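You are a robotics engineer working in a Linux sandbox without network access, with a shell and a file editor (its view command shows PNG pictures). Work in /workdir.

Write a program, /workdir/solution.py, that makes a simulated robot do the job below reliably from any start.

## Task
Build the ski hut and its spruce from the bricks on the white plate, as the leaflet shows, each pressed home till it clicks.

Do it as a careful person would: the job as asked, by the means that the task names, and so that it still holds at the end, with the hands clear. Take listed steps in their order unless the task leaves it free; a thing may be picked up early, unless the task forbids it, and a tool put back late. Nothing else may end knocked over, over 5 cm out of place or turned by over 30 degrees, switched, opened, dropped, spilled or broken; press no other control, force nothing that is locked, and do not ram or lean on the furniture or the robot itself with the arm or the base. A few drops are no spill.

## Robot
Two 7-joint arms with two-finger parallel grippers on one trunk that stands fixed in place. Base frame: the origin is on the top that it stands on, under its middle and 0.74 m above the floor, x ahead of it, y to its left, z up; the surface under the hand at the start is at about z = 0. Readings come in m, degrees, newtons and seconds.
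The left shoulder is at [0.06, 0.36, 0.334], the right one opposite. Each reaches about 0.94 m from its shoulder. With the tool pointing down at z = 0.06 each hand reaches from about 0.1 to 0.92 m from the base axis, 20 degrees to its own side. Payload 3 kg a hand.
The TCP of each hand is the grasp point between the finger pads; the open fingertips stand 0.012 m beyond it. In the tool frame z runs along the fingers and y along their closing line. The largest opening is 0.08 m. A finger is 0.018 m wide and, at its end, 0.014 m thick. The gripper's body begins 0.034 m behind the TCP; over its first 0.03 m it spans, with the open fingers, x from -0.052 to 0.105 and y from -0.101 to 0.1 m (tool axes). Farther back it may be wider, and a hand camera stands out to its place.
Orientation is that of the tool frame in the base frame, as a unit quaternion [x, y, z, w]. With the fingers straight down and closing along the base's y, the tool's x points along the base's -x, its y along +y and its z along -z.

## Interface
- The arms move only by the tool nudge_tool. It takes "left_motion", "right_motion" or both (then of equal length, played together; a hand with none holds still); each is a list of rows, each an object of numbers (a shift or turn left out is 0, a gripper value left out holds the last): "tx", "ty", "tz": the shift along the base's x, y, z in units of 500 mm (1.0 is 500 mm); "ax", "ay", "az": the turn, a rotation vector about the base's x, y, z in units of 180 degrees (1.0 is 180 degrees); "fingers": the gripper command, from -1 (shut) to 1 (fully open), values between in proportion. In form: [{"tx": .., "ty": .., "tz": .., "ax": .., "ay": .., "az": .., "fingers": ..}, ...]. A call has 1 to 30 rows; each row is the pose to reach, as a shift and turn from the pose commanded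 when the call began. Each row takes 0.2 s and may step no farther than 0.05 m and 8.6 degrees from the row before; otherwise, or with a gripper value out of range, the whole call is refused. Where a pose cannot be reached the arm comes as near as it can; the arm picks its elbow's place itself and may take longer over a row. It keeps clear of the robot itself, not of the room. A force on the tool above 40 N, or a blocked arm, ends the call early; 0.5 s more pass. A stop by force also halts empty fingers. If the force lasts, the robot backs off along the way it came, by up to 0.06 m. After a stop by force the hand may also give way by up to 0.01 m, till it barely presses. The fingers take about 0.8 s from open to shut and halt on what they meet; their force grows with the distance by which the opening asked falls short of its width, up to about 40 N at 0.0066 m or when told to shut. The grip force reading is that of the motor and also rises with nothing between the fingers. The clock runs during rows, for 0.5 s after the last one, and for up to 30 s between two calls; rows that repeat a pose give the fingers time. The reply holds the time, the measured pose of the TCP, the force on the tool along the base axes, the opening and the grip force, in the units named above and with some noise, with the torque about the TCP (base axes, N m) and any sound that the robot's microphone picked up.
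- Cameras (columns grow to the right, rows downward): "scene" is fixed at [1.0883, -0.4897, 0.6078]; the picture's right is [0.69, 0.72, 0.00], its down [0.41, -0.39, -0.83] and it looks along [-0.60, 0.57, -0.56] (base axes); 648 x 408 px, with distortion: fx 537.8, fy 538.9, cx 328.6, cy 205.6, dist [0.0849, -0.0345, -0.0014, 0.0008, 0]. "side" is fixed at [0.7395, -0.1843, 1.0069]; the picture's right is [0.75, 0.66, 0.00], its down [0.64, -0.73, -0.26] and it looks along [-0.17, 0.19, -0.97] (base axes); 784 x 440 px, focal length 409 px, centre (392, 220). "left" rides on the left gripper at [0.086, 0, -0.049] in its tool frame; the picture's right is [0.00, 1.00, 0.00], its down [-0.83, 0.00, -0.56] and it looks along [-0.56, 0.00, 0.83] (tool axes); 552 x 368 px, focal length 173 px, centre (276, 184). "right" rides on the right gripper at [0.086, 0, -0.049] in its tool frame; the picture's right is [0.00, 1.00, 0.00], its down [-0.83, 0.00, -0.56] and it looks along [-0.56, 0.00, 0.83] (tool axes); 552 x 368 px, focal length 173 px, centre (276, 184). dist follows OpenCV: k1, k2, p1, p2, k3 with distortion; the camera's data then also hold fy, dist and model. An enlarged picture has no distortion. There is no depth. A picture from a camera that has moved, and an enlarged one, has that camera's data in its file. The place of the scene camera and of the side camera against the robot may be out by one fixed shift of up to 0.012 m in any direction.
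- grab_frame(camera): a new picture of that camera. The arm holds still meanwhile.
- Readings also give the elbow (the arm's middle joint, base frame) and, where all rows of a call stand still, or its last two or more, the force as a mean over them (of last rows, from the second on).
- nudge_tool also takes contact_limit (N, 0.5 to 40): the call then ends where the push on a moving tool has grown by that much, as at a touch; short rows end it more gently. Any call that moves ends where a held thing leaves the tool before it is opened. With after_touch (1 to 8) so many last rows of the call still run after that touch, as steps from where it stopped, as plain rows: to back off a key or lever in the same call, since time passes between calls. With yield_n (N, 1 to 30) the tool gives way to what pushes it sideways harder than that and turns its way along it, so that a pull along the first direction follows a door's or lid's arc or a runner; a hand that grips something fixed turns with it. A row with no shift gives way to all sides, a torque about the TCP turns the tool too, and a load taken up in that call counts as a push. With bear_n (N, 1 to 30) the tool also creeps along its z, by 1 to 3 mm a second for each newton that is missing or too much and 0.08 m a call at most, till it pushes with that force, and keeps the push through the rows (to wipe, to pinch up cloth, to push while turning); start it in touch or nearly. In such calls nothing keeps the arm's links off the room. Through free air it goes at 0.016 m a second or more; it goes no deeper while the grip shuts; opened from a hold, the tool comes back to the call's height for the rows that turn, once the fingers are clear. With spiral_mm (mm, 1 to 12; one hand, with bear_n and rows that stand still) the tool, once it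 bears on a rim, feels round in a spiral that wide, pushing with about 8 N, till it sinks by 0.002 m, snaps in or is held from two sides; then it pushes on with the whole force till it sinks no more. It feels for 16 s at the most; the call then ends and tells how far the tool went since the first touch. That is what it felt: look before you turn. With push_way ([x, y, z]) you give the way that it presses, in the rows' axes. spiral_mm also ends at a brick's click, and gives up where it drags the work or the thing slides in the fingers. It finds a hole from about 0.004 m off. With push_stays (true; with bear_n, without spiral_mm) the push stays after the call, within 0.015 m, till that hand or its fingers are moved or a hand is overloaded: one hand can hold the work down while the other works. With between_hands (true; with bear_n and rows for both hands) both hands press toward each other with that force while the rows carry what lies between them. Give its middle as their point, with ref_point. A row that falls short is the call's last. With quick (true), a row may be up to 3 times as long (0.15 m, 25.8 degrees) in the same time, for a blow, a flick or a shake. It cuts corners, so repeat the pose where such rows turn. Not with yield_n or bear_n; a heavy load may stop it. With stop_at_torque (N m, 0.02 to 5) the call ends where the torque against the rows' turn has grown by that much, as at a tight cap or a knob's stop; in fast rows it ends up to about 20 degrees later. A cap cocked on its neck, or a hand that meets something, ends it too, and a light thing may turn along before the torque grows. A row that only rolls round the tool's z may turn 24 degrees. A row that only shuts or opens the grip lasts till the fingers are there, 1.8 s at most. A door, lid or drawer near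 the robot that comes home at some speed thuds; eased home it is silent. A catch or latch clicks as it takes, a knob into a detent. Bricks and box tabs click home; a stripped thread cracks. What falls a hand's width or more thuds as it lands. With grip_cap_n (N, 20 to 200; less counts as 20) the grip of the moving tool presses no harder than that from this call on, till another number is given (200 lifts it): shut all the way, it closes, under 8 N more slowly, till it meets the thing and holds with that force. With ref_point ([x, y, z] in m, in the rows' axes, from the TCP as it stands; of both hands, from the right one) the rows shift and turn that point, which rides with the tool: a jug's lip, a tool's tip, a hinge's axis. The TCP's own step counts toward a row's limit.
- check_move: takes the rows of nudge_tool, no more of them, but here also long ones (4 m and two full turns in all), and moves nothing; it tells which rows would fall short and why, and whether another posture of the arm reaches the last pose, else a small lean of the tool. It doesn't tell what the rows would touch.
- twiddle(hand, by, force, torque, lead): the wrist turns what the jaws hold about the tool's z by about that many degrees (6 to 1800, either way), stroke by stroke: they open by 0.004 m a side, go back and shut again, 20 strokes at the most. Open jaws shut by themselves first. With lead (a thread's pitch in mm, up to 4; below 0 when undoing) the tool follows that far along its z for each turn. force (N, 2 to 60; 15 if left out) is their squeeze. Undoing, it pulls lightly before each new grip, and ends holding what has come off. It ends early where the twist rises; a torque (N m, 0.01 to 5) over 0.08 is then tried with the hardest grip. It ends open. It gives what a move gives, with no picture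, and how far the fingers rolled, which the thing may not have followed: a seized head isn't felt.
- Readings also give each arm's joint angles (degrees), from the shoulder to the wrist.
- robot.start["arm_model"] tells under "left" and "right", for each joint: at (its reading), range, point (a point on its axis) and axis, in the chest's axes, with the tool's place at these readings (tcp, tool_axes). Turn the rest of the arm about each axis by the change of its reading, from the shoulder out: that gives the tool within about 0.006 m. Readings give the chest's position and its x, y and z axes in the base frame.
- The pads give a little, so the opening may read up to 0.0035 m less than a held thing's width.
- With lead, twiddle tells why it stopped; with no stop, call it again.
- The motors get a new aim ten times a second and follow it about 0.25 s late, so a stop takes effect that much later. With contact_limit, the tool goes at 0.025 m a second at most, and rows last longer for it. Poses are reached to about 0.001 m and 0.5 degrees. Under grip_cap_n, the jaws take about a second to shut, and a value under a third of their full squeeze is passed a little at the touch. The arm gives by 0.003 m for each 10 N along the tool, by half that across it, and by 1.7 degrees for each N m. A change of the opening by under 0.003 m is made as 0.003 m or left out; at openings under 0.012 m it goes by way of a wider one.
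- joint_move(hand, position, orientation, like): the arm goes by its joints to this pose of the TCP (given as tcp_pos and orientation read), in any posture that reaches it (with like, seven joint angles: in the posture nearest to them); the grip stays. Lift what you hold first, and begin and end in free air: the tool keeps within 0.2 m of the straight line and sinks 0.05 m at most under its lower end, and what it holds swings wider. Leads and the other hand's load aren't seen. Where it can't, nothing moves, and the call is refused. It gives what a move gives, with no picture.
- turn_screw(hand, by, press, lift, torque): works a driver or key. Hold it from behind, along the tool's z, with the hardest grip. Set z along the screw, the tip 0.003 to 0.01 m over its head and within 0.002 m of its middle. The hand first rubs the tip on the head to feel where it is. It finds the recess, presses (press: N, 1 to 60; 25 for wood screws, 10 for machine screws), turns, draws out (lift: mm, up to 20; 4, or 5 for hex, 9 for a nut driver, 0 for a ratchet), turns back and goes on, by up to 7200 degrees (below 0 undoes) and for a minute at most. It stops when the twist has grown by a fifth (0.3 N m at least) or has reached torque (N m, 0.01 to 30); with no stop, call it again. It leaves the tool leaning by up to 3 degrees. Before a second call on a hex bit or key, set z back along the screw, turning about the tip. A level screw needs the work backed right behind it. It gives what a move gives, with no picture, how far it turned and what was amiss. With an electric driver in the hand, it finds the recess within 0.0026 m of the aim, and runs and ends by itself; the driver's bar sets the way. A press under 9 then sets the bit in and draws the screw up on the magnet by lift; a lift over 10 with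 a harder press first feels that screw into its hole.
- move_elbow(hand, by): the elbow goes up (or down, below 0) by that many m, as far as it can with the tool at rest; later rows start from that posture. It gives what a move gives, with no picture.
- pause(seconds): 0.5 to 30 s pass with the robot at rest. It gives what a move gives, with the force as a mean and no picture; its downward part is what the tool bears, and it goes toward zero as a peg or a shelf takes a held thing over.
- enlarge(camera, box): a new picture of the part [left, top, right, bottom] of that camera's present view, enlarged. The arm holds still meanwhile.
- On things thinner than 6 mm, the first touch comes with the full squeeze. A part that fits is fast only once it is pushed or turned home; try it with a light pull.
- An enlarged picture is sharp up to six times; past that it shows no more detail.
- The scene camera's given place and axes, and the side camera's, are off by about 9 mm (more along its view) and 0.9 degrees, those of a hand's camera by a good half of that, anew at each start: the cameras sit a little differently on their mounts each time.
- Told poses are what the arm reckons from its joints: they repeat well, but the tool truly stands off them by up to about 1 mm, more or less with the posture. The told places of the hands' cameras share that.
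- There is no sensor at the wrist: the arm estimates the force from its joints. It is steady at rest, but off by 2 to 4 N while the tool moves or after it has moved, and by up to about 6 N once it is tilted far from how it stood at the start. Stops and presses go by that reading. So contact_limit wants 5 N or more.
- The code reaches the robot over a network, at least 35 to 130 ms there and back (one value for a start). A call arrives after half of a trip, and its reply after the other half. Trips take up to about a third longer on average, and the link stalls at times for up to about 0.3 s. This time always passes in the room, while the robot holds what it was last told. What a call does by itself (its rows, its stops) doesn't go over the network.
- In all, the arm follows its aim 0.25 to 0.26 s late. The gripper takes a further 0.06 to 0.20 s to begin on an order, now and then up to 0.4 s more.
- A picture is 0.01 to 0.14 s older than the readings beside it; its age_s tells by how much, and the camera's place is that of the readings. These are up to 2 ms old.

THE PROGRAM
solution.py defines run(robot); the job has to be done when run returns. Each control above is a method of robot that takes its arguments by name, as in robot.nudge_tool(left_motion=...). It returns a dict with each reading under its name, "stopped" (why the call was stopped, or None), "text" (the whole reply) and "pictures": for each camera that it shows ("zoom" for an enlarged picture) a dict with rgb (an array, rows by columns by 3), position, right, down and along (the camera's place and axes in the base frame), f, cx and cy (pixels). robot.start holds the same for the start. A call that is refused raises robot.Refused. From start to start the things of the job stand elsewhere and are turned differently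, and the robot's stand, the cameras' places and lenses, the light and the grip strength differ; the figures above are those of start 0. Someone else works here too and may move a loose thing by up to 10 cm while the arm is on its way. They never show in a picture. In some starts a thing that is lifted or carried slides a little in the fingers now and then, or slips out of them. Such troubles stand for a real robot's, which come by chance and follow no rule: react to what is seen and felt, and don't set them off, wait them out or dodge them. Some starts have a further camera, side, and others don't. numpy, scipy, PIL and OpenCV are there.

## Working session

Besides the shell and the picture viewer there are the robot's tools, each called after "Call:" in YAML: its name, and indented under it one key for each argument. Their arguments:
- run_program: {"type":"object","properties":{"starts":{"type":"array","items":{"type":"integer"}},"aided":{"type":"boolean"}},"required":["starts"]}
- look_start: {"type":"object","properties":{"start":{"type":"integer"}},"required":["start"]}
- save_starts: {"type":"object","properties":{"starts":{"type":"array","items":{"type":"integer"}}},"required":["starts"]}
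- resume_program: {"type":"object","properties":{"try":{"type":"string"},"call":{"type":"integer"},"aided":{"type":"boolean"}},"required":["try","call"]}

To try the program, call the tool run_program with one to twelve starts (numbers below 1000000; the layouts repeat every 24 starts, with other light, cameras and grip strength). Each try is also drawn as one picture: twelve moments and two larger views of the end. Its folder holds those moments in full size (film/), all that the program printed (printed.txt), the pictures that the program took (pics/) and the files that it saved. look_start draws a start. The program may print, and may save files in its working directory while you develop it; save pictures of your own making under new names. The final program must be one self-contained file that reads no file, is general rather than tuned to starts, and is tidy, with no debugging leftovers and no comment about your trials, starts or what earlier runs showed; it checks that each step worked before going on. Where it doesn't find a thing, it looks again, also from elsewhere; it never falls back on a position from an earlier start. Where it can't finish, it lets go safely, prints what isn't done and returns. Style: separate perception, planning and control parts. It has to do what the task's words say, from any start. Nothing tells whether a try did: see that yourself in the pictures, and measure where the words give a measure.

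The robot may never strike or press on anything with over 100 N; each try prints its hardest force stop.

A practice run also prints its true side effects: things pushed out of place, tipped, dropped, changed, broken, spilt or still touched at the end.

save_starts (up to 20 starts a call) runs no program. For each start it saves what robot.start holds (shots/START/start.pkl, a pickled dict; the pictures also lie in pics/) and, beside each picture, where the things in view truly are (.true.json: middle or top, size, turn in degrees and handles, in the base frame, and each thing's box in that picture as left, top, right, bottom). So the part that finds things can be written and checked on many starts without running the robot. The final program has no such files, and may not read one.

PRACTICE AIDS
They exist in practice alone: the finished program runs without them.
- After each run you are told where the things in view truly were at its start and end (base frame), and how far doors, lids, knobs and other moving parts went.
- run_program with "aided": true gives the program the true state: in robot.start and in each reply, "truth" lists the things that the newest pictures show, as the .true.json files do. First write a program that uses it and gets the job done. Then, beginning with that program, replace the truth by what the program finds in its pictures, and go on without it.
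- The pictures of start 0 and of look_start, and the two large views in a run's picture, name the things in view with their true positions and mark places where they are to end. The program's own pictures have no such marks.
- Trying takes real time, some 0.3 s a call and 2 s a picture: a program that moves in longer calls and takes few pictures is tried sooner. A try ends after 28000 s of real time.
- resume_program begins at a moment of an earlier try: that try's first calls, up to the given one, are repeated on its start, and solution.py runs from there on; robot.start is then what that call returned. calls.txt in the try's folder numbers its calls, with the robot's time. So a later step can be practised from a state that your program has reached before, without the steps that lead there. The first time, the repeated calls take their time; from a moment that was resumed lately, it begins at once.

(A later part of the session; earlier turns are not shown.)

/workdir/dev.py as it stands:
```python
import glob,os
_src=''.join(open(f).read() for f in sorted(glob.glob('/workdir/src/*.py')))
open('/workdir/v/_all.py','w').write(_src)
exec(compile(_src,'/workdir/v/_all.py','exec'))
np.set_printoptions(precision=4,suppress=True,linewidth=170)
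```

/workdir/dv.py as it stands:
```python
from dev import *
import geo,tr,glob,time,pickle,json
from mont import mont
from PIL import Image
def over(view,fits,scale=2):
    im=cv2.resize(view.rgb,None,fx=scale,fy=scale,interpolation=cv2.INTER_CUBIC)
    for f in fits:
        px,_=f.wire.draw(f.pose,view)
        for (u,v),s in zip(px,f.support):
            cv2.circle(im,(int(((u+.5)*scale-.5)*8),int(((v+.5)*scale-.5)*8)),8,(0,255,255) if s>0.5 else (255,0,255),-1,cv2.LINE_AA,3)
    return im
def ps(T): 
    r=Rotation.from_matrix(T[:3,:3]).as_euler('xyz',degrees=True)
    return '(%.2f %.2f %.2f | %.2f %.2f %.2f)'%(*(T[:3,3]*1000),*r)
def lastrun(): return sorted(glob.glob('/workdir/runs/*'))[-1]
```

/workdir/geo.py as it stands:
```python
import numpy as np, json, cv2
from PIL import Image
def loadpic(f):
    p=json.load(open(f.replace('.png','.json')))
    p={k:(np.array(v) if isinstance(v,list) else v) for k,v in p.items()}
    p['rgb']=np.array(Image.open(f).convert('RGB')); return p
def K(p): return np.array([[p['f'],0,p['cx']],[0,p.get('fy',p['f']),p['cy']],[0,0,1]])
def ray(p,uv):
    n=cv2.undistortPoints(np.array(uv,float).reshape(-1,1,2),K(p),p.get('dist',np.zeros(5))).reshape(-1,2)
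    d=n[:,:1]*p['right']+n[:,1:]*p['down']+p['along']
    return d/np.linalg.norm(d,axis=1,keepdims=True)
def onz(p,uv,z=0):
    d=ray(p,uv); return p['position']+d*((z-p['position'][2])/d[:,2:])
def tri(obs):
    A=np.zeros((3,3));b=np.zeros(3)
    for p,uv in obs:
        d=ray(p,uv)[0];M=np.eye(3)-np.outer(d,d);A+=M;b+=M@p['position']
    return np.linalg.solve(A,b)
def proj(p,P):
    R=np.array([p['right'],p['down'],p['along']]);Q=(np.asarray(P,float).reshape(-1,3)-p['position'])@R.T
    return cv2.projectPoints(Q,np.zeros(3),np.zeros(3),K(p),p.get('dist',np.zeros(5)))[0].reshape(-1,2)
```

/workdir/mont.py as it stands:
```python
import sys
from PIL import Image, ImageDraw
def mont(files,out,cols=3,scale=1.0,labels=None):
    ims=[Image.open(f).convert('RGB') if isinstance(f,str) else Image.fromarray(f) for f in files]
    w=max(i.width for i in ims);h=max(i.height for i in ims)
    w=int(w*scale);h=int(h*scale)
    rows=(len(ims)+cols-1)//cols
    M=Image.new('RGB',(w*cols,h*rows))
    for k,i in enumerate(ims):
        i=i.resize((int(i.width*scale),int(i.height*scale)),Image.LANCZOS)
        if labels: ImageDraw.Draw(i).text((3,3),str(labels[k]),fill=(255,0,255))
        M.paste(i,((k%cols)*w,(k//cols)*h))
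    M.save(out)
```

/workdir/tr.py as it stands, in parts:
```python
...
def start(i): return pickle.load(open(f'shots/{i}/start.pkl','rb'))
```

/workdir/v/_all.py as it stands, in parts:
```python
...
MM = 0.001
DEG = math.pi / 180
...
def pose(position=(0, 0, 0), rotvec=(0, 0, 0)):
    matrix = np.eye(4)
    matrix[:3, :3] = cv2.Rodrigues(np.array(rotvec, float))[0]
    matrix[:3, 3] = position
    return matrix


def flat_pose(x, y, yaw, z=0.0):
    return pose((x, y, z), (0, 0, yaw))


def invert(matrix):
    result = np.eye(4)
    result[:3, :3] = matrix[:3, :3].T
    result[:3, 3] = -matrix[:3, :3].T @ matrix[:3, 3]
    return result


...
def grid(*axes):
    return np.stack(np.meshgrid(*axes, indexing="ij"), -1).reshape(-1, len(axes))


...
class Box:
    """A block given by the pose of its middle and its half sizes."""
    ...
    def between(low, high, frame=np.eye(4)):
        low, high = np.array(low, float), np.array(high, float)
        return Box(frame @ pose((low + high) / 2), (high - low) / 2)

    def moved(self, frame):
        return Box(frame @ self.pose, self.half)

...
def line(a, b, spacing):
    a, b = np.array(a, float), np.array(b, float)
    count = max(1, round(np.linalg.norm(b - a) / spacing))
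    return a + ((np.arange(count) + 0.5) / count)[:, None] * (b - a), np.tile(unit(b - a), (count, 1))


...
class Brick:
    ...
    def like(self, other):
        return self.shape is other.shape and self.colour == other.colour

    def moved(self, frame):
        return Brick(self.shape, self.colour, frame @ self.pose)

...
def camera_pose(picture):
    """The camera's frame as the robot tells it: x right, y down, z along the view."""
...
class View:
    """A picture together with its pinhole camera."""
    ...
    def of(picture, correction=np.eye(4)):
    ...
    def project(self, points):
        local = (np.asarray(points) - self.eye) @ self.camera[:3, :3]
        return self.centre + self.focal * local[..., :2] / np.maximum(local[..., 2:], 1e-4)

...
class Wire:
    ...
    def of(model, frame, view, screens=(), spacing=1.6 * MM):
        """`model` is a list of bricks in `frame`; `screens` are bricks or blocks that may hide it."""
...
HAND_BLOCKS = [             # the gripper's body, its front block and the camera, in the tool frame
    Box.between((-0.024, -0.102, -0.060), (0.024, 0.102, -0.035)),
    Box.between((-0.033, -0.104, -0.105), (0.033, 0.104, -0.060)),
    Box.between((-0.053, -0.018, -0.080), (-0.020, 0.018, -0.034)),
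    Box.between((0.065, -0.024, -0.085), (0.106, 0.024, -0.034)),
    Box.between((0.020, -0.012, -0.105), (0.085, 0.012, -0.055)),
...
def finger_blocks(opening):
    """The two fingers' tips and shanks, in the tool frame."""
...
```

Call:
run_program:
  starts: [13,20]

```text
start 13: the program ran to its end; ended at 29 s after 16 calls; force stops 0; side effects: none; picture: runs/008_start13/film.png
truly, at the start (base frame, m): white base plate middle [0.504, -0.06, 0.005], turned 144.0 degrees; brown two-by-four brick middle [0.449, 0.09, 0.012], turned -121.0 degrees; brown two-by-two brick middle [0.777, -0.178, 0.012], turned -107.0 degrees; yellow two-by-two brick middle [0.128, 0.108, 0.012], turned 50.0 degrees; brown two-by-four brick middle [0.354, 0.069, 0.012], turned -46.0 degrees; brown two-by-four brick middle [0.668, -0.002, 0.012], turned -88.0 degrees; red two-by-two sloped brick middle [0.369, 0.181, 0.012], turned 63.0 degrees; red two-by-two sloped brick middle [0.405, -0.185, 0.012], turned 122.0 degrees; red two-by-two sloped brick middle [0.711, 0.135, 0.012], turned -28.0 degrees; red two-by-two sloped brick middle [0.788, 0.194, 0.012], turned -115.0 degrees; grey two-by-two brick middle [0.346, -0.135, 0.012], turned 38.0 degrees; white two-by-two building plate middle [0.631, -0.123, 0.005], turned -68.0 degrees; brown round brick middle [0.632, 0.127, 0.012], turned -153.0 degrees; green two-by-four brick middle [0.239, 0.007, 0.012], turned 45.0 degrees; green two-by-two sloped brick middle [0.346, -0.056, 0.012], turned -148.0 degrees; green two-by-two sloped brick middle [0.273, 0.133, 0.012], turned -107.0 degrees
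truly, at the end (base frame, m): white base plate middle [0.504, -0.06, 0.005], turned 144.0 degrees; brown two-by-four brick middle [0.449, 0.09, 0.012], turned -121.0 degrees; brown two-by-two brick middle [0.777, -0.178, 0.012], turned -107.0 degrees; yellow two-by-two brick middle [0.128, 0.108, 0.012], turned 50.0 degrees; brown two-by-four brick middle [0.354, 0.069, 0.012], turned -46.0 degrees; brown two-by-four brick middle [0.668, -0.002, 0.012], turned -88.0 degrees; red two-by-two sloped brick middle [0.369, 0.181, 0.012], turned 63.0 degrees; red two-by-two sloped brick middle [0.405, -0.185, 0.012], turned 122.0 degrees; red two-by-two sloped brick middle [0.711, 0.135, 0.012], turned -28.0 degrees; red two-by-two sloped brick middle [0.788, 0.194, 0.012], turned -115.0 degrees; grey two-by-two brick middle [0.346, -0.135, 0.012], turned 38.0 degrees; white two-by-two building plate middle [0.631, -0.123, 0.005], turned -68.0 degrees; brown round brick middle [0.632, 0.127, 0.012], turned -153.0 degrees; green two-by-four brick middle [0.239, 0.007, 0.012], turned 45.0 degrees; green two-by-two sloped brick middle [0.346, -0.056, 0.012], turned -148.0 degrees; green two-by-two sloped brick middle [0.273, 0.133, 0.012], turned -107.0 degrees
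left [ True] [-55. -31.   0. 136.  -0.  75.  -0.] [-56.7, -30.9, 0.8, 136.0, 0.6, 75.0, -1.3] 3.9 1.5 None
right [ True] [-55. -31.   0. 136.  -0.  75.  -0.] [-56.7, -31.1, 0.8, 136.1, 0.7, 74.9, -1.3] 6.9 2.0 None
left [ True] [ 28.  31.   0.  65.   1. 104.   3.] [27.3, 31.2, 0.8, 64.7, 0.5, 104.3, 3.2] 10.1 2.6 None
pic 0.4
left [ True] [ 60. -31.   0. 140. -10.  89. -28.] [58.1, -31.1, 1.6, 140.0, -9.0, 88.5, -29.1] 13.0 2.0 None
pic 0.5
left [ True] [  0. -31.   0. 136.   0.  75.   0.] [0.2, -30.6, -0.2, 135.7, -0.1, 74.9, 0.1] 15.5 1.7 None
left [ True] [-55. -31.   0. 136.  -0.  75.  -0.] [-56.4, -30.8, 0.7, 135.9, 0.3, 75.1, -1.1] 18.0 1.8 None
right [ True] [ 28.  31.   0.  65.   1. 104.   3.] [27.3, 30.8, 1.0, 65.3, 0.6, 103.8, 3.4] 21.2 2.0 None
pic 0.5
right [ True] [ 60. -31.   0. 140. -10.  89. -28.] [58.4, -31.3, 1.4, 140.1, -9.2, 88.4, -29.0] 24.1 1.8 None
pic 0.4
right [ True] [ -0. -31.   0. 136.  -0.  75.  -0.] [-0.1, -30.7, 0.0, 135.9, 0.1, 74.7, -0.3] 26.6 1.6 None
right [ True] [-55. -31.   0. 136.  -0.  75.  -0.] [-56.6, -30.9, 0.8, 136.0, 0.5, 74.9, -1.0] 28.9 1.9 None

start 20: the program ran to its end; ended at 30 s after 16 calls; force stops 0; side effects: none; picture: runs/008_start20/film.png
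truly, at the start (base frame, m): white base plate middle [0.319, 0.036, 0.005], turned -100.0 degrees; brown two-by-four brick middle [0.055, -0.236, 0.012], turned -26.0 degrees; brown two-by-two brick middle [0.173, -0.209, 0.012], turned 170.0 degrees; yellow two-by-two brick middle [0.372, 0.342, 0.012], turned 174.0 degrees; brown two-by-four brick middle [0.049, 0.123, 0.012], turned -15.0 degrees; brown two-by-four brick middle [0.083, -0.063, 0.012], turned 117.0 degrees; red two-by-two sloped brick middle [0.248, 0.279, 0.012], turned -62.0 degrees; red two-by-two sloped brick middle [0.268, 0.481, 0.012], turned 66.0 degrees; red two-by-two sloped brick middle [0.258, 0.146, 0.012], turned 180.0 degrees; red two-by-two sloped brick middle [0.253, -0.343, 0.012], turned 74.0 degrees; grey two-by-two brick middle [0.204, -0.089, 0.012], turned -80.0 degrees; white two-by-two building plate middle [0.428, -0.094, 0.005], turned 124.0 degrees; brown round brick middle [0.412, -0.284, 0.012], turned 106.0 degrees; green two-by-four brick middle [0.378, 0.165, 0.012], turned 101.0 degrees; green two-by-two sloped brick middle [0.269, 0.359, 0.012], turned -40.0 degrees; green two-by-two sloped brick middle [0.265, 0.223, 0.012], turned -13.0 degrees
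truly, at the end (base frame, m): white base plate middle [0.319, 0.036, 0.005], turned -100.0 degrees; brown two-by-four brick middle [0.055, -0.236, 0.012], turned -26.0 degrees; brown two-by-two brick middle [0.173, -0.209, 0.012], turned 170.0 degrees; yellow two-by-two brick middle [0.372, 0.342, 0.012], turned 174.0 degrees; brown two-by-four brick middle [0.049, 0.123, 0.012], turned -15.0 degrees; brown two-by-four brick middle [0.083, -0.063, 0.012], turned 117.0 degrees; red two-by-two sloped brick middle [0.248, 0.279, 0.012], turned -62.0 degrees; red two-by-two sloped brick middle [0.268, 0.481, 0.012], turned 66.0 degrees; red two-by-two sloped brick middle [0.258, 0.146, 0.012], turned 180.0 degrees; red two-by-two sloped brick middle [0.253, -0.343, 0.012], turned 74.0 degrees; grey two-by-two brick middle [0.204, -0.089, 0.012], turned -80.0 degrees; white two-by-two building plate middle [0.428, -0.094, 0.005], turned 124.0 degrees; brown round brick middle [0.412, -0.284, 0.012], turned 106.0 degrees; green two-by-four brick middle [0.378, 0.165, 0.012], turned 101.0 degrees; green two-by-two sloped brick middle [0.269, 0.359, 0.012], turned -40.0 degrees; green two-by-two sloped brick middle [0.265, 0.223, 0.012], turned -13.0 degrees
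left [ True] [-55. -31.   0. 136.  -0.  75.  -0.] [-56.6, -30.8, 0.9, 135.9, 0.4, 75.1, -1.0] 4.2 1.7 None
right [ True] [-55. -31.   0. 136.   0.  75.  -1.] [-56.5, -31.0, 0.9, 136.2, 0.4, 74.9, -0.8] 7.5 2.2 None
left [ True] [ 28.  31.   0.  65.   1. 104.   3.] [27.7, 30.7, 0.2, 65.4, 1.0, 103.8, 3.1] 10.8 2.5 None
pic 0.4
left [ True] [ 60. -31.   0. 140. -10.  89. -28.] [57.3, -31.4, 2.3, 140.3, -8.8, 88.2, -29.2] 13.7 2.0 None
pic 0.6
left [ True] [  0. -31.   0. 136.  -0.  75.   0.] [0.1, -30.7, -0.1, 135.9, -0.2, 74.8, 0.1] 16.2 1.8 None
left [ True] [-55. -31.   0. 136.  -0.  75.  -0.] [-56.6, -30.9, 0.8, 135.9, 0.5, 75.1, -0.9] 18.7 1.8 None
right [ True] [ 28.  31.   0.  65.   1. 104.   3.] [27.4, 30.7, 0.7, 65.5, 0.6, 103.7, 3.3] 22.0 2.2 None
pic 0.4
right [ True] [ 60. -31.   0. 140. -10.  89. -28.] [57.9, -31.3, 2.0, 140.2, -9.3, 88.3, -29.0] 24.9 2.0 None
pic 0.6
right [ True] [ -0. -31.   0. 136.   0.  75.  -0.] [-0.1, -30.5, -0.1, 135.7, 0.1, 74.9, 0.1] 27.4 1.7 None
right [ True] [-55. -31.   0. 136.   0.  75.  -1.] [-56.4, -31.1, 0.7, 136.2, 0.5, 74.8, -1.1] 29.8 1.6 None
```

```bash
cd /workdir
python3 -c "
from dv import *
ims=[]
for s in (13,20):
    d=pickle.load(open(f'runs/008_start{s}/survey.pkl','rb'))
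    ims+=[p['rgb'] for _,p in d['views']]
mont(ims,'v/a.png',3,1)
"
```

```text
(no output)
```

View /workdir/v/a.png

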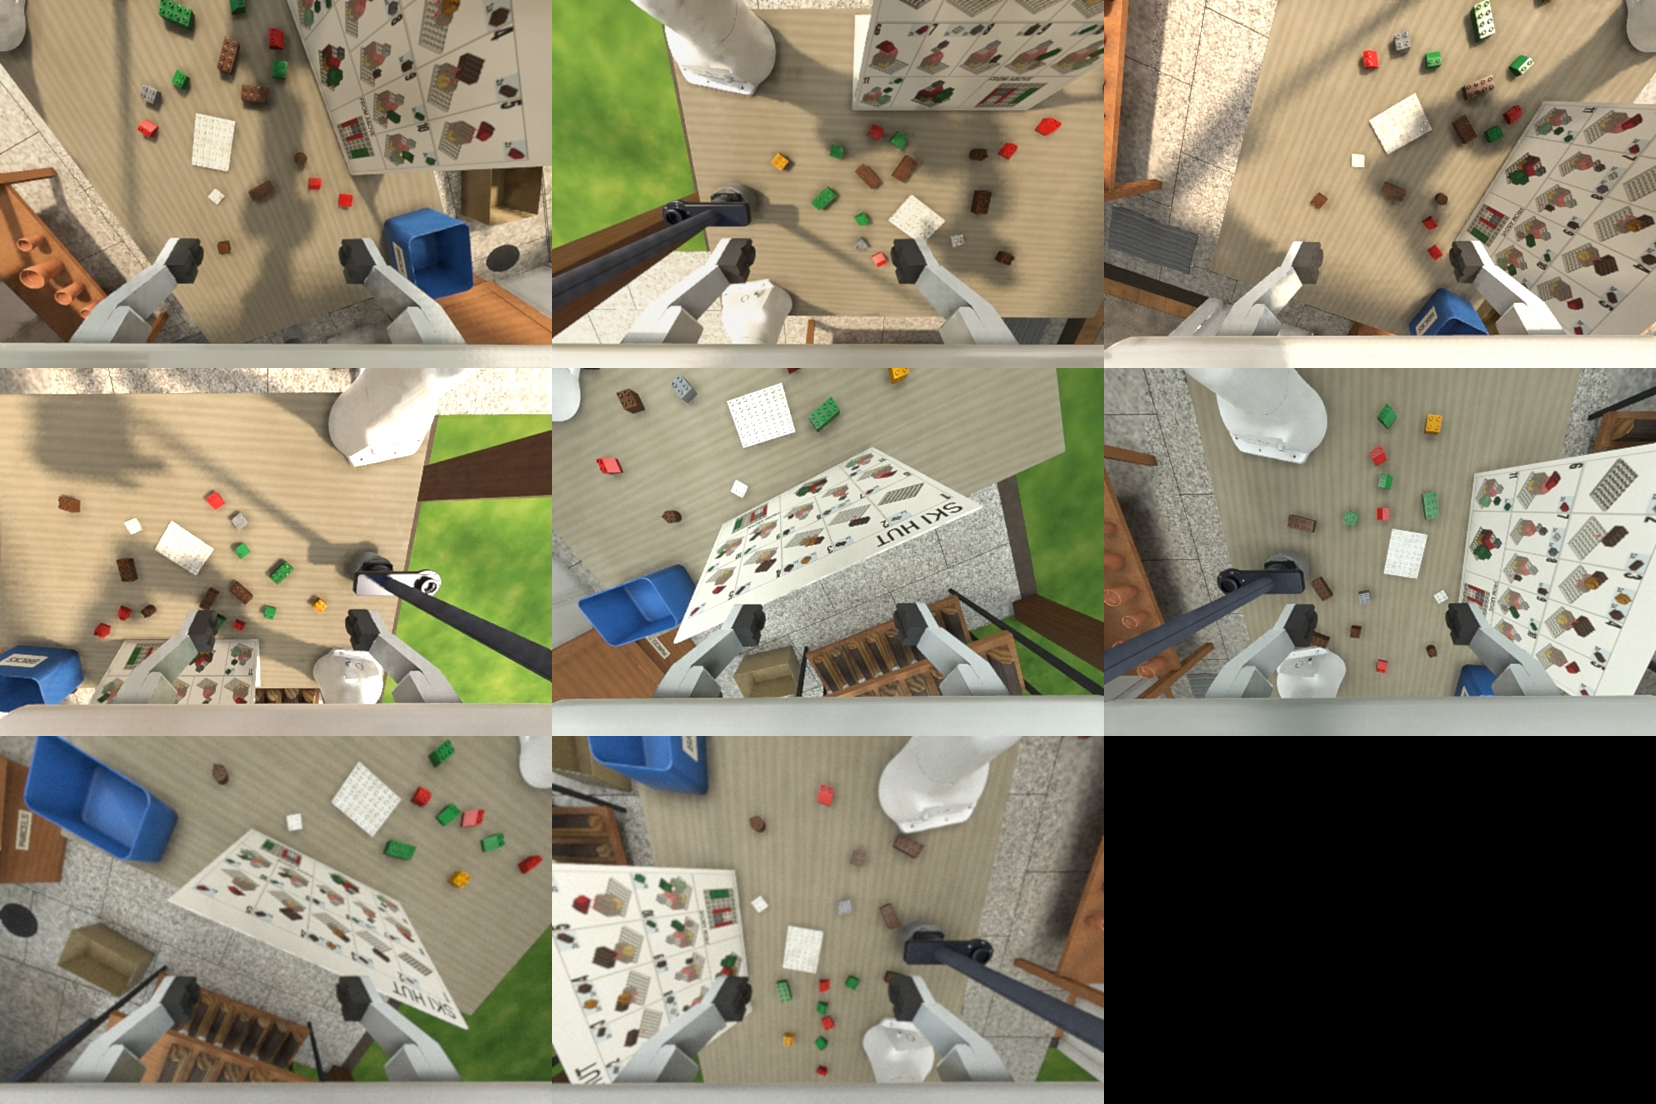

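```bash
cd /workdir; cat > src/c2_room.py <<'E'
# ======================================================================================
# Perception: what stands in the way
# ======================================================================================

AREA = ((-0.15, -0.75), (1.25, 0.85))       # the part of the base plane that is searched
LEAFLET_SIZE, LEAFLET_LEAN = (0.42, 0.297), 30 * DEG
LEAFLET_PRINT = """
.####.......................
.####.......................
.+..++.+..#+.++#+.+.#++..+#.
..+++.............+.....+...
..+....##..+#+...###...+#...
.++++..++...+#+..+#+...##...
..+++..+++...++..++++..+++..
............................
+...+++.+.#+...#+...+##...#.
.++.....+....+....+.........
.+#+...++...++...+++#+.++#+.
.###...##...###+.####.+###+.
.++++..+++..++++.+++#..++#+.
...+..........+....++.......
....+#....+........+++......
..+.#....+##+......###+##...
.++++...+#####.....###+##...
.####+..+#####.....#+#+##...
.++++.....++#......#+#+##...
...+........+......++++++...
"""


def unobstructed(view, blocks):
    """A mask of the pixels that the blocks (of the hand that bears the camera) leave free."""
    mask = np.ones(view.rgb.shape[:2], np.uint8)
    for block in blocks:
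        corners = block.corners()
        if ((corners - view.eye) @ view.camera[:3, 2]).min() > 0.01:
            cv2.fillConvexPoly(mask, cv2.convexHull(view.project(corners).astype(np.int32)), 0)
    return cv2.erode(mask, np.ones((7, 7), np.uint8))


def stack_levels(views, layers, levels, cell):
    """Lays one value picture per view onto each level; gives the sums as (level, x, y)."""
    xs, ys = (np.arange(low, high, cell) for low, high in zip(*AREA))
    volume = np.zeros((len(levels), len(xs), len(ys)), np.float32)
    for view, layer in zip(views, layers):
        for k, level in enumerate(levels):
            pixels = view.project(grid(xs, ys, [level])).reshape(len(xs), len(ys), 2).astype(np.float32)
            volume[k] += cv2.remap(layer.astype(np.float32), pixels.clip(-9, 9999), None, cv2.INTER_LINEAR)
    return volume


def find_leaflet(views, masks):
    """The pose of the middle of the leaflet's foot (y points behind it), and how well its print matches."""
    cell = 7.5 * MM
    ink = np.array([[{".": 0, "+": 0.5, "#": 1}[c] for c in row] for row in LEAFLET_PRINT.split()])
    weights = (ink - ink.mean()).ravel() / np.abs(ink - ink.mean()).sum()
    rows, columns = ink.shape
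    up = (rows - 0.5 - np.arange(rows)) * LEAFLET_SIZE[1] / rows
    sideways = (np.arange(columns) + 0.5 - columns / 2) * LEAFLET_SIZE[0] / columns
    spots = grid(up * math.sin(LEAFLET_LEAN), sideways)[:, ::-1]
    spot_level = np.repeat(np.arange(rows), columns)
    layers = []
    for view, mask in zip(views, masks):
        bright = cv2.GaussianBlur(view.rgb.min(2).astype(np.float32), (0, 0), 1.5) + 5
        paper = cv2.morphologyEx(bright, cv2.MORPH_CLOSE, np.ones((35, 35), np.uint8))
        pale = cv2.blur(view.rgb.min(2) / (view.rgb.max(2) + 1.0), (25, 25)) > 0.62
        dark = np.minimum(1 - bright / paper, 0.6)
        layers.append((dark - cv2.blur(dark, (45, 45))) * mask * pale)
    volume = stack_levels(views, layers, 0.005 + up * math.cos(LEAFLET_LEAN), cell)
    pad = int(0.3 / cell)
    padded, (nx, ny) = np.pad(volume, ((0, 0), (pad, pad), (pad, pad))), volume.shape[1:]

    def turned(yaw):
        return spots @ flat_pose(0, 0, yaw)[:2, :2].T / cell

    def coarse(yaw):
        scores = np.zeros((nx, ny), np.float32)
        for (i, j), k, weight in zip(np.rint(turned(yaw)).astype(int) + pad, spot_level, weights):
            scores += np.float32(weight) * padded[k, i:i + nx, j:j + ny]
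        return scores.max(), *np.unravel_index(scores.argmax(), scores.shape), yaw

    def fine(i, j, yaw):
        return weights @ ndimage.map_coordinates(volume, [spot_level, *(turned(yaw) + (i, j)).T], order=1), i, j, yaw

    best = max(coarse(yaw) for yaw in np.arange(0, 360, 4) * DEG)
    steps = np.linspace(-1, 1, 7)
    score, i, j, yaw = max(fine(*(best[1:] + step)) for step in grid(steps, steps, 3 * DEG * steps))
    return flat_pose(AREA[0][0] + i * cell, AREA[0][1] + j * cell, yaw), float(score)


def leaflet_blocks(foot):
    """The leaning sheet and the stand behind it."""
    (width, length), half = LEAFLET_SIZE, LEAFLET_SIZE[0] / 2 + 5 * MM
    sheet = foot @ pose((0, 0, 5 * MM), (-LEAFLET_LEAN, 0, 0))
    return [Box.between((-half, -3 * MM, -0.01), (half, 0.02, length + 5 * MM), sheet),
            Box.between((-width / 2, 0.1, 0), (width / 2, 0.2, 0.14), foot)]


def find_bins(views, masks):
    """Blocks round whatever is blue from every side."""
    cell, height = 0.01, 0.13
    blue = []
    for view, mask in zip(views, masks):
        r, g, b = np.moveaxis(view.rgb.astype(np.float32), 2, 0)
        found = ((b > 1.7 * r + 8) & (b > 1.15 * g)).astype(np.uint8)
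        blue.append(cv2.morphologyEx(found, cv2.MORPH_CLOSE, np.ones((15, 15), np.uint8)) * mask)
    votes, seen = (stack_levels(views, layers, (0.05, 0.08), cell) for layers in (blue, masks))
    solid = ((votes > 0.6 * seen) & (votes > 1.5)).any(0)
    labels, count = ndimage.label(solid)
    blocks = []
    for label in range(1, count + 1):
        cells = np.argwhere(labels == label)
        if len(cells) >= 30:
            middle, size, angle = cv2.minAreaRect((cells * cell + AREA[0]).astype(np.float32))
            blocks.append(Box(flat_pose(*middle, angle * DEG, height / 2), np.array([*size, height - 0.02]) / 2 + 0.01))
    return blocks


E
cat > t_room.py <<'E'
from dv import *
def mk(p,tool=None):
    v=View.of(p)
    if v.focal<200:
        T=v.camera@invert(MOUNT)
        return v,unobstructed(v,[b.moved(T) for b in finger_blocks(0.08)+HAND_BLOCKS[:1]])
    return v,np.ones(v.rgb.shape[:2],np.uint8)
s=tr.start(0);T=pose(s['left_tcp_pos'],(0,math.pi,0));MOUNT=invert(T)@camera_pose(s['pictures']['left'])
def drawbox(im,v,b,c=(255,0,255)):
    u=v.project(b.corners()).clip(-3000,3000).astype(int)
    for a in range(8):
        for k in (1,2,4):
            if not a&k: cv2.line(im,tuple(map(int,u[a])),tuple(map(int,u[a|k])),c,1)
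if __name__=='__main__':
    ims=[];rooms={}
    for i in range(24):
        s=tr.start(i);vs,ms=zip(*[mk(p) for p in s['pictures'].values()])
        t=time.time();foot,sc=find_leaflet(vs,ms);bins=find_bins(vs,ms)
        print(i,ps(foot),round(sc,3),[(ps(b.pose),b.half) for b in bins],round(time.time()-t,1))
        rooms[i]=(foot,[(b.pose,b.half) for b in bins])
        im=vs[0].rgb.copy()
        for b in leaflet_blocks(foot)[:1]+bins: drawbox(im,vs[0],b)
        ims.append(im)
    pickle.dump(rooms,open('v/rooms.pkl','wb'))
    mont(ims,'v/a.png',6,0.5)
    for i in (13,20):
        d=pickle.load(open(f'runs/008_start{i}/survey.pkl','rb'));vs,ms=zip(*[mk(p) for _,p in d['views']])
        foot,sc=find_leaflet(vs,ms);bins=find_bins(vs,ms);print(i,ps(foot),round(sc,3),[(ps(b.pose),b.half) for b in bins])
E
python3 t_room.py
```

```text
0 (517.50 230.00 0.00 | 0.00 0.00 0.00) 0.434 [('(1005.00 335.00 65.00 | 0.00 0.00 90.00)', array([0.105, 0.125, 0.065]))] 0.7
1 (555.00 215.00 0.00 | 0.00 0.00 0.00) 0.243 [('(1024.69 335.02 65.00 | 0.00 0.00 86.42)', array([0.0933, 0.1441, 0.065 ]))] 0.8
2 (632.50 215.00 0.00 | 0.00 0.00 -5.00) 0.38 [('(1018.82 304.71 65.00 | 0.00 0.00 14.04)', array([0.1652, 0.0803, 0.065 ]))] 0.8
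3 (525.00 222.50 0.00 | 0.00 0.00 0.00) 0.257 [('(1025.00 345.00 65.00 | 0.00 0.00 90.00)', array([0.115, 0.155, 0.065]))] 0.8
4 (517.50 230.00 0.00 | 0.00 0.00 0.00) 0.375 [('(991.76 324.39 65.00 | 0.00 0.00 84.81)', array([0.1042, 0.1227, 0.065 ]))] 0.8
5 (517.50 230.00 0.00 | 0.00 0.00 0.00) 0.294 [('(980.00 350.00 65.00 | 0.00 0.00 90.00)', array([0.1  , 0.13 , 0.065]))] 0.8
6 (582.50 120.00 0.00 | 0.00 0.00 -90.00) 0.448 [('(681.29 -361.07 65.00 | 0.00 0.00 32.01)', array([0.1155, 0.196 , 0.065 ]))] 0.7
7 (532.50 242.50 0.00 | 0.00 0.00 -1.00) 0.155 [('(1051.00 333.00 65.00 | 0.00 0.00 82.87)', array([0.0912, 0.1992, 0.065 ]))] 0.8
8 (517.50 237.50 0.00 | 0.00 0.00 0.00) 0.311 [('(1000.00 340.00 65.00 | 0.00 0.00 0.00)', array([0.17 , 0.1  , 0.065]))] 0.8
9 (540.00 235.00 0.00 | 0.00 0.00 0.00) 0.211 [('(984.09 356.77 65.00 | 0.00 0.00 83.66)', array([0.1022, 0.1558, 0.065 ]))] 0.8
10 (517.50 237.50 0.00 | 0.00 0.00 0.00) 0.198 [('(1015.00 370.00 65.00 | 0.00 0.00 90.00)', array([0.12 , 0.175, 0.065]))] 0.7
11 (517.50 207.50 0.00 | 0.00 0.00 0.00) 0.169 [('(997.50 317.50 65.00 | 0.00 0.00 18.43)', array([0.2061, 0.1159, 0.065 ]))] 0.8
12 (537.50 237.50 0.00 | 0.00 0.00 -2.00) 0.316 [('(1005.00 345.00 65.00 | 0.00 0.00 0.00)', array([0.135, 0.105, 0.065]))] 0.8
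13 (502.50 230.00 0.00 | 0.00 0.00 0.00) 0.154 [('(992.50 312.50 65.00 | 0.00 0.00 45.00)', array([0.0984, 0.1302, 0.065 ]))] 0.7
14 (517.50 232.50 0.00 | 0.00 0.00 -1.00) 0.158 [('(1015.00 345.00 65.00 | 0.00 0.00 0.00)', array([0.175, 0.105, 0.065]))] 0.7
15 (517.50 230.00 0.00 | 0.00 0.00 0.00) 0.318 [('(1020.00 335.00 65.00 | 0.00 0.00 0.00)', array([0.15 , 0.115, 0.065]))] 0.8
16 (525.00 237.50 0.00 | 0.00 0.00 0.00) 0.24 [('(991.23 339.85 65.00 | 0.00 0.00 82.87)', array([0.0881, 0.1452, 0.065 ]))] 0.8
17 (480.00 230.00 0.00 | 0.00 0.00 0.00) 0.181 [('(982.50 327.50 65.00 | 0.00 0.00 45.00)', array([0.1373, 0.1055, 0.065 ]))] 0.7
18 (517.50 230.00 0.00 | 0.00 0.00 0.00) 0.21 [('(978.78 366.91 65.00 | 0.00 0.00 41.99)', array([0.1505, 0.0739, 0.065 ]))] 0.7
19 (457.50 230.00 0.00 | 0.00 0.00 0.00) 0.333 [('(1025.00 345.00 65.00 | 0.00 0.00 0.00)', array([0.185, 0.095, 0.065]))] 0.8
20 (477.50 22.50 0.00 | 0.00 0.00 -90.00) 0.204 [('(615.00 -565.00 65.00 | 0.00 0.00 90.00)', array([0.095, 0.035, 0.065]))] 0.8
21 (517.50 230.00 0.00 | 0.00 0.00 0.00) 0.247 [('(987.60 306.80 65.00 | 0.00 0.00 53.13)', array([0.108, 0.118, 0.065]))] 0.7
22 (517.50 230.00 0.00 | 0.00 0.00 0.00) 0.386 [('(1004.19 336.44 65.00 | 0.00 0.00 82.41)', array([0.0896, 0.1395, 0.065 ]))] 0.8
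23 (532.50 235.00 0.00 | 0.00 0.00 1.00) 0.259 [('(1041.73 345.88 65.00 | 0.00 0.00 86.19)', array([0.1058, 0.2069, 0.065 ]))] 0.7
13 (517.50 235.00 0.00 | 0.00 0.00 0.00) 0.377 [('(970.14 330.81 65.00 | 0.00 0.00 80.54)', array([0.1292, 0.1251, 0.065 ]))]
20 (485.00 30.00 0.00 | 0.00 0.00 -90.00) 0.493 [('(591.29 -467.13 65.00 | 0.00 0.00 84.29)', array([0.1593, 0.0866, 0.065 ]))]
```

View /workdir/v/a.png

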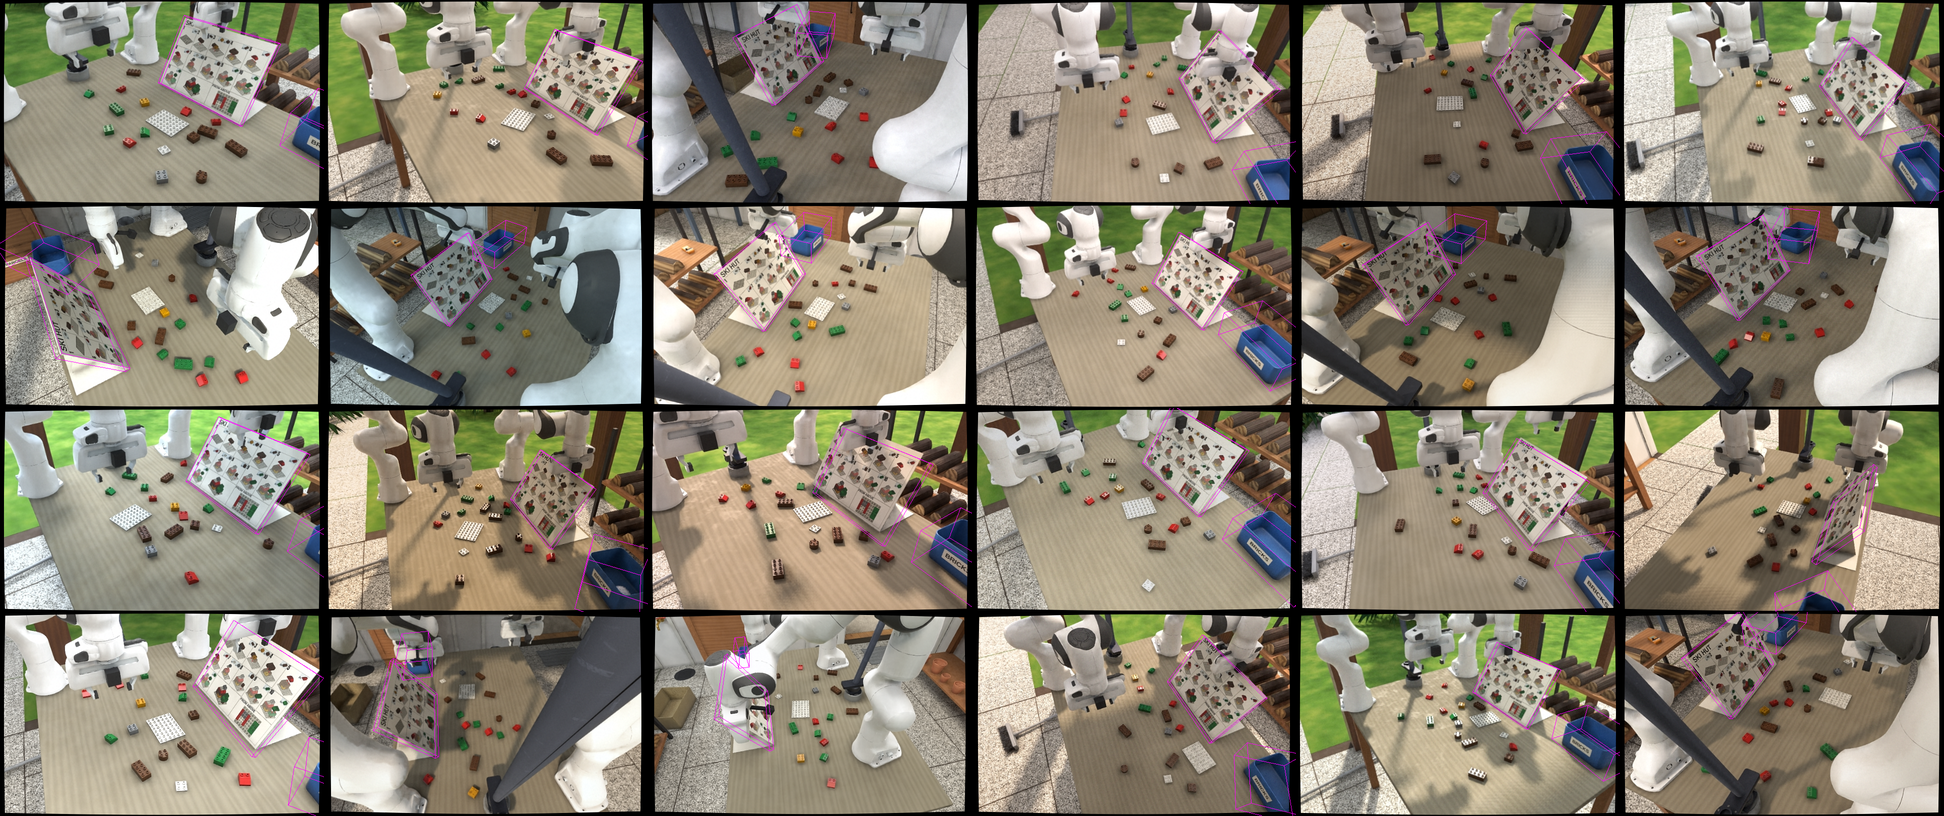

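```bash
cd /workdir && ls && wc -l src/*.py
```

```text
dev.py
dv.py
exp_tail.py
geo.py
lib0.py
mont.py
pics
runs
shots
solution.py
src
start0
t_room.py
tr.py
v
  111 src/a_head.py
  149 src/b_parts.py
  257 src/c1_view.py
  118 src/c2_room.py
  140 src/d_kin.py
  775 total
```

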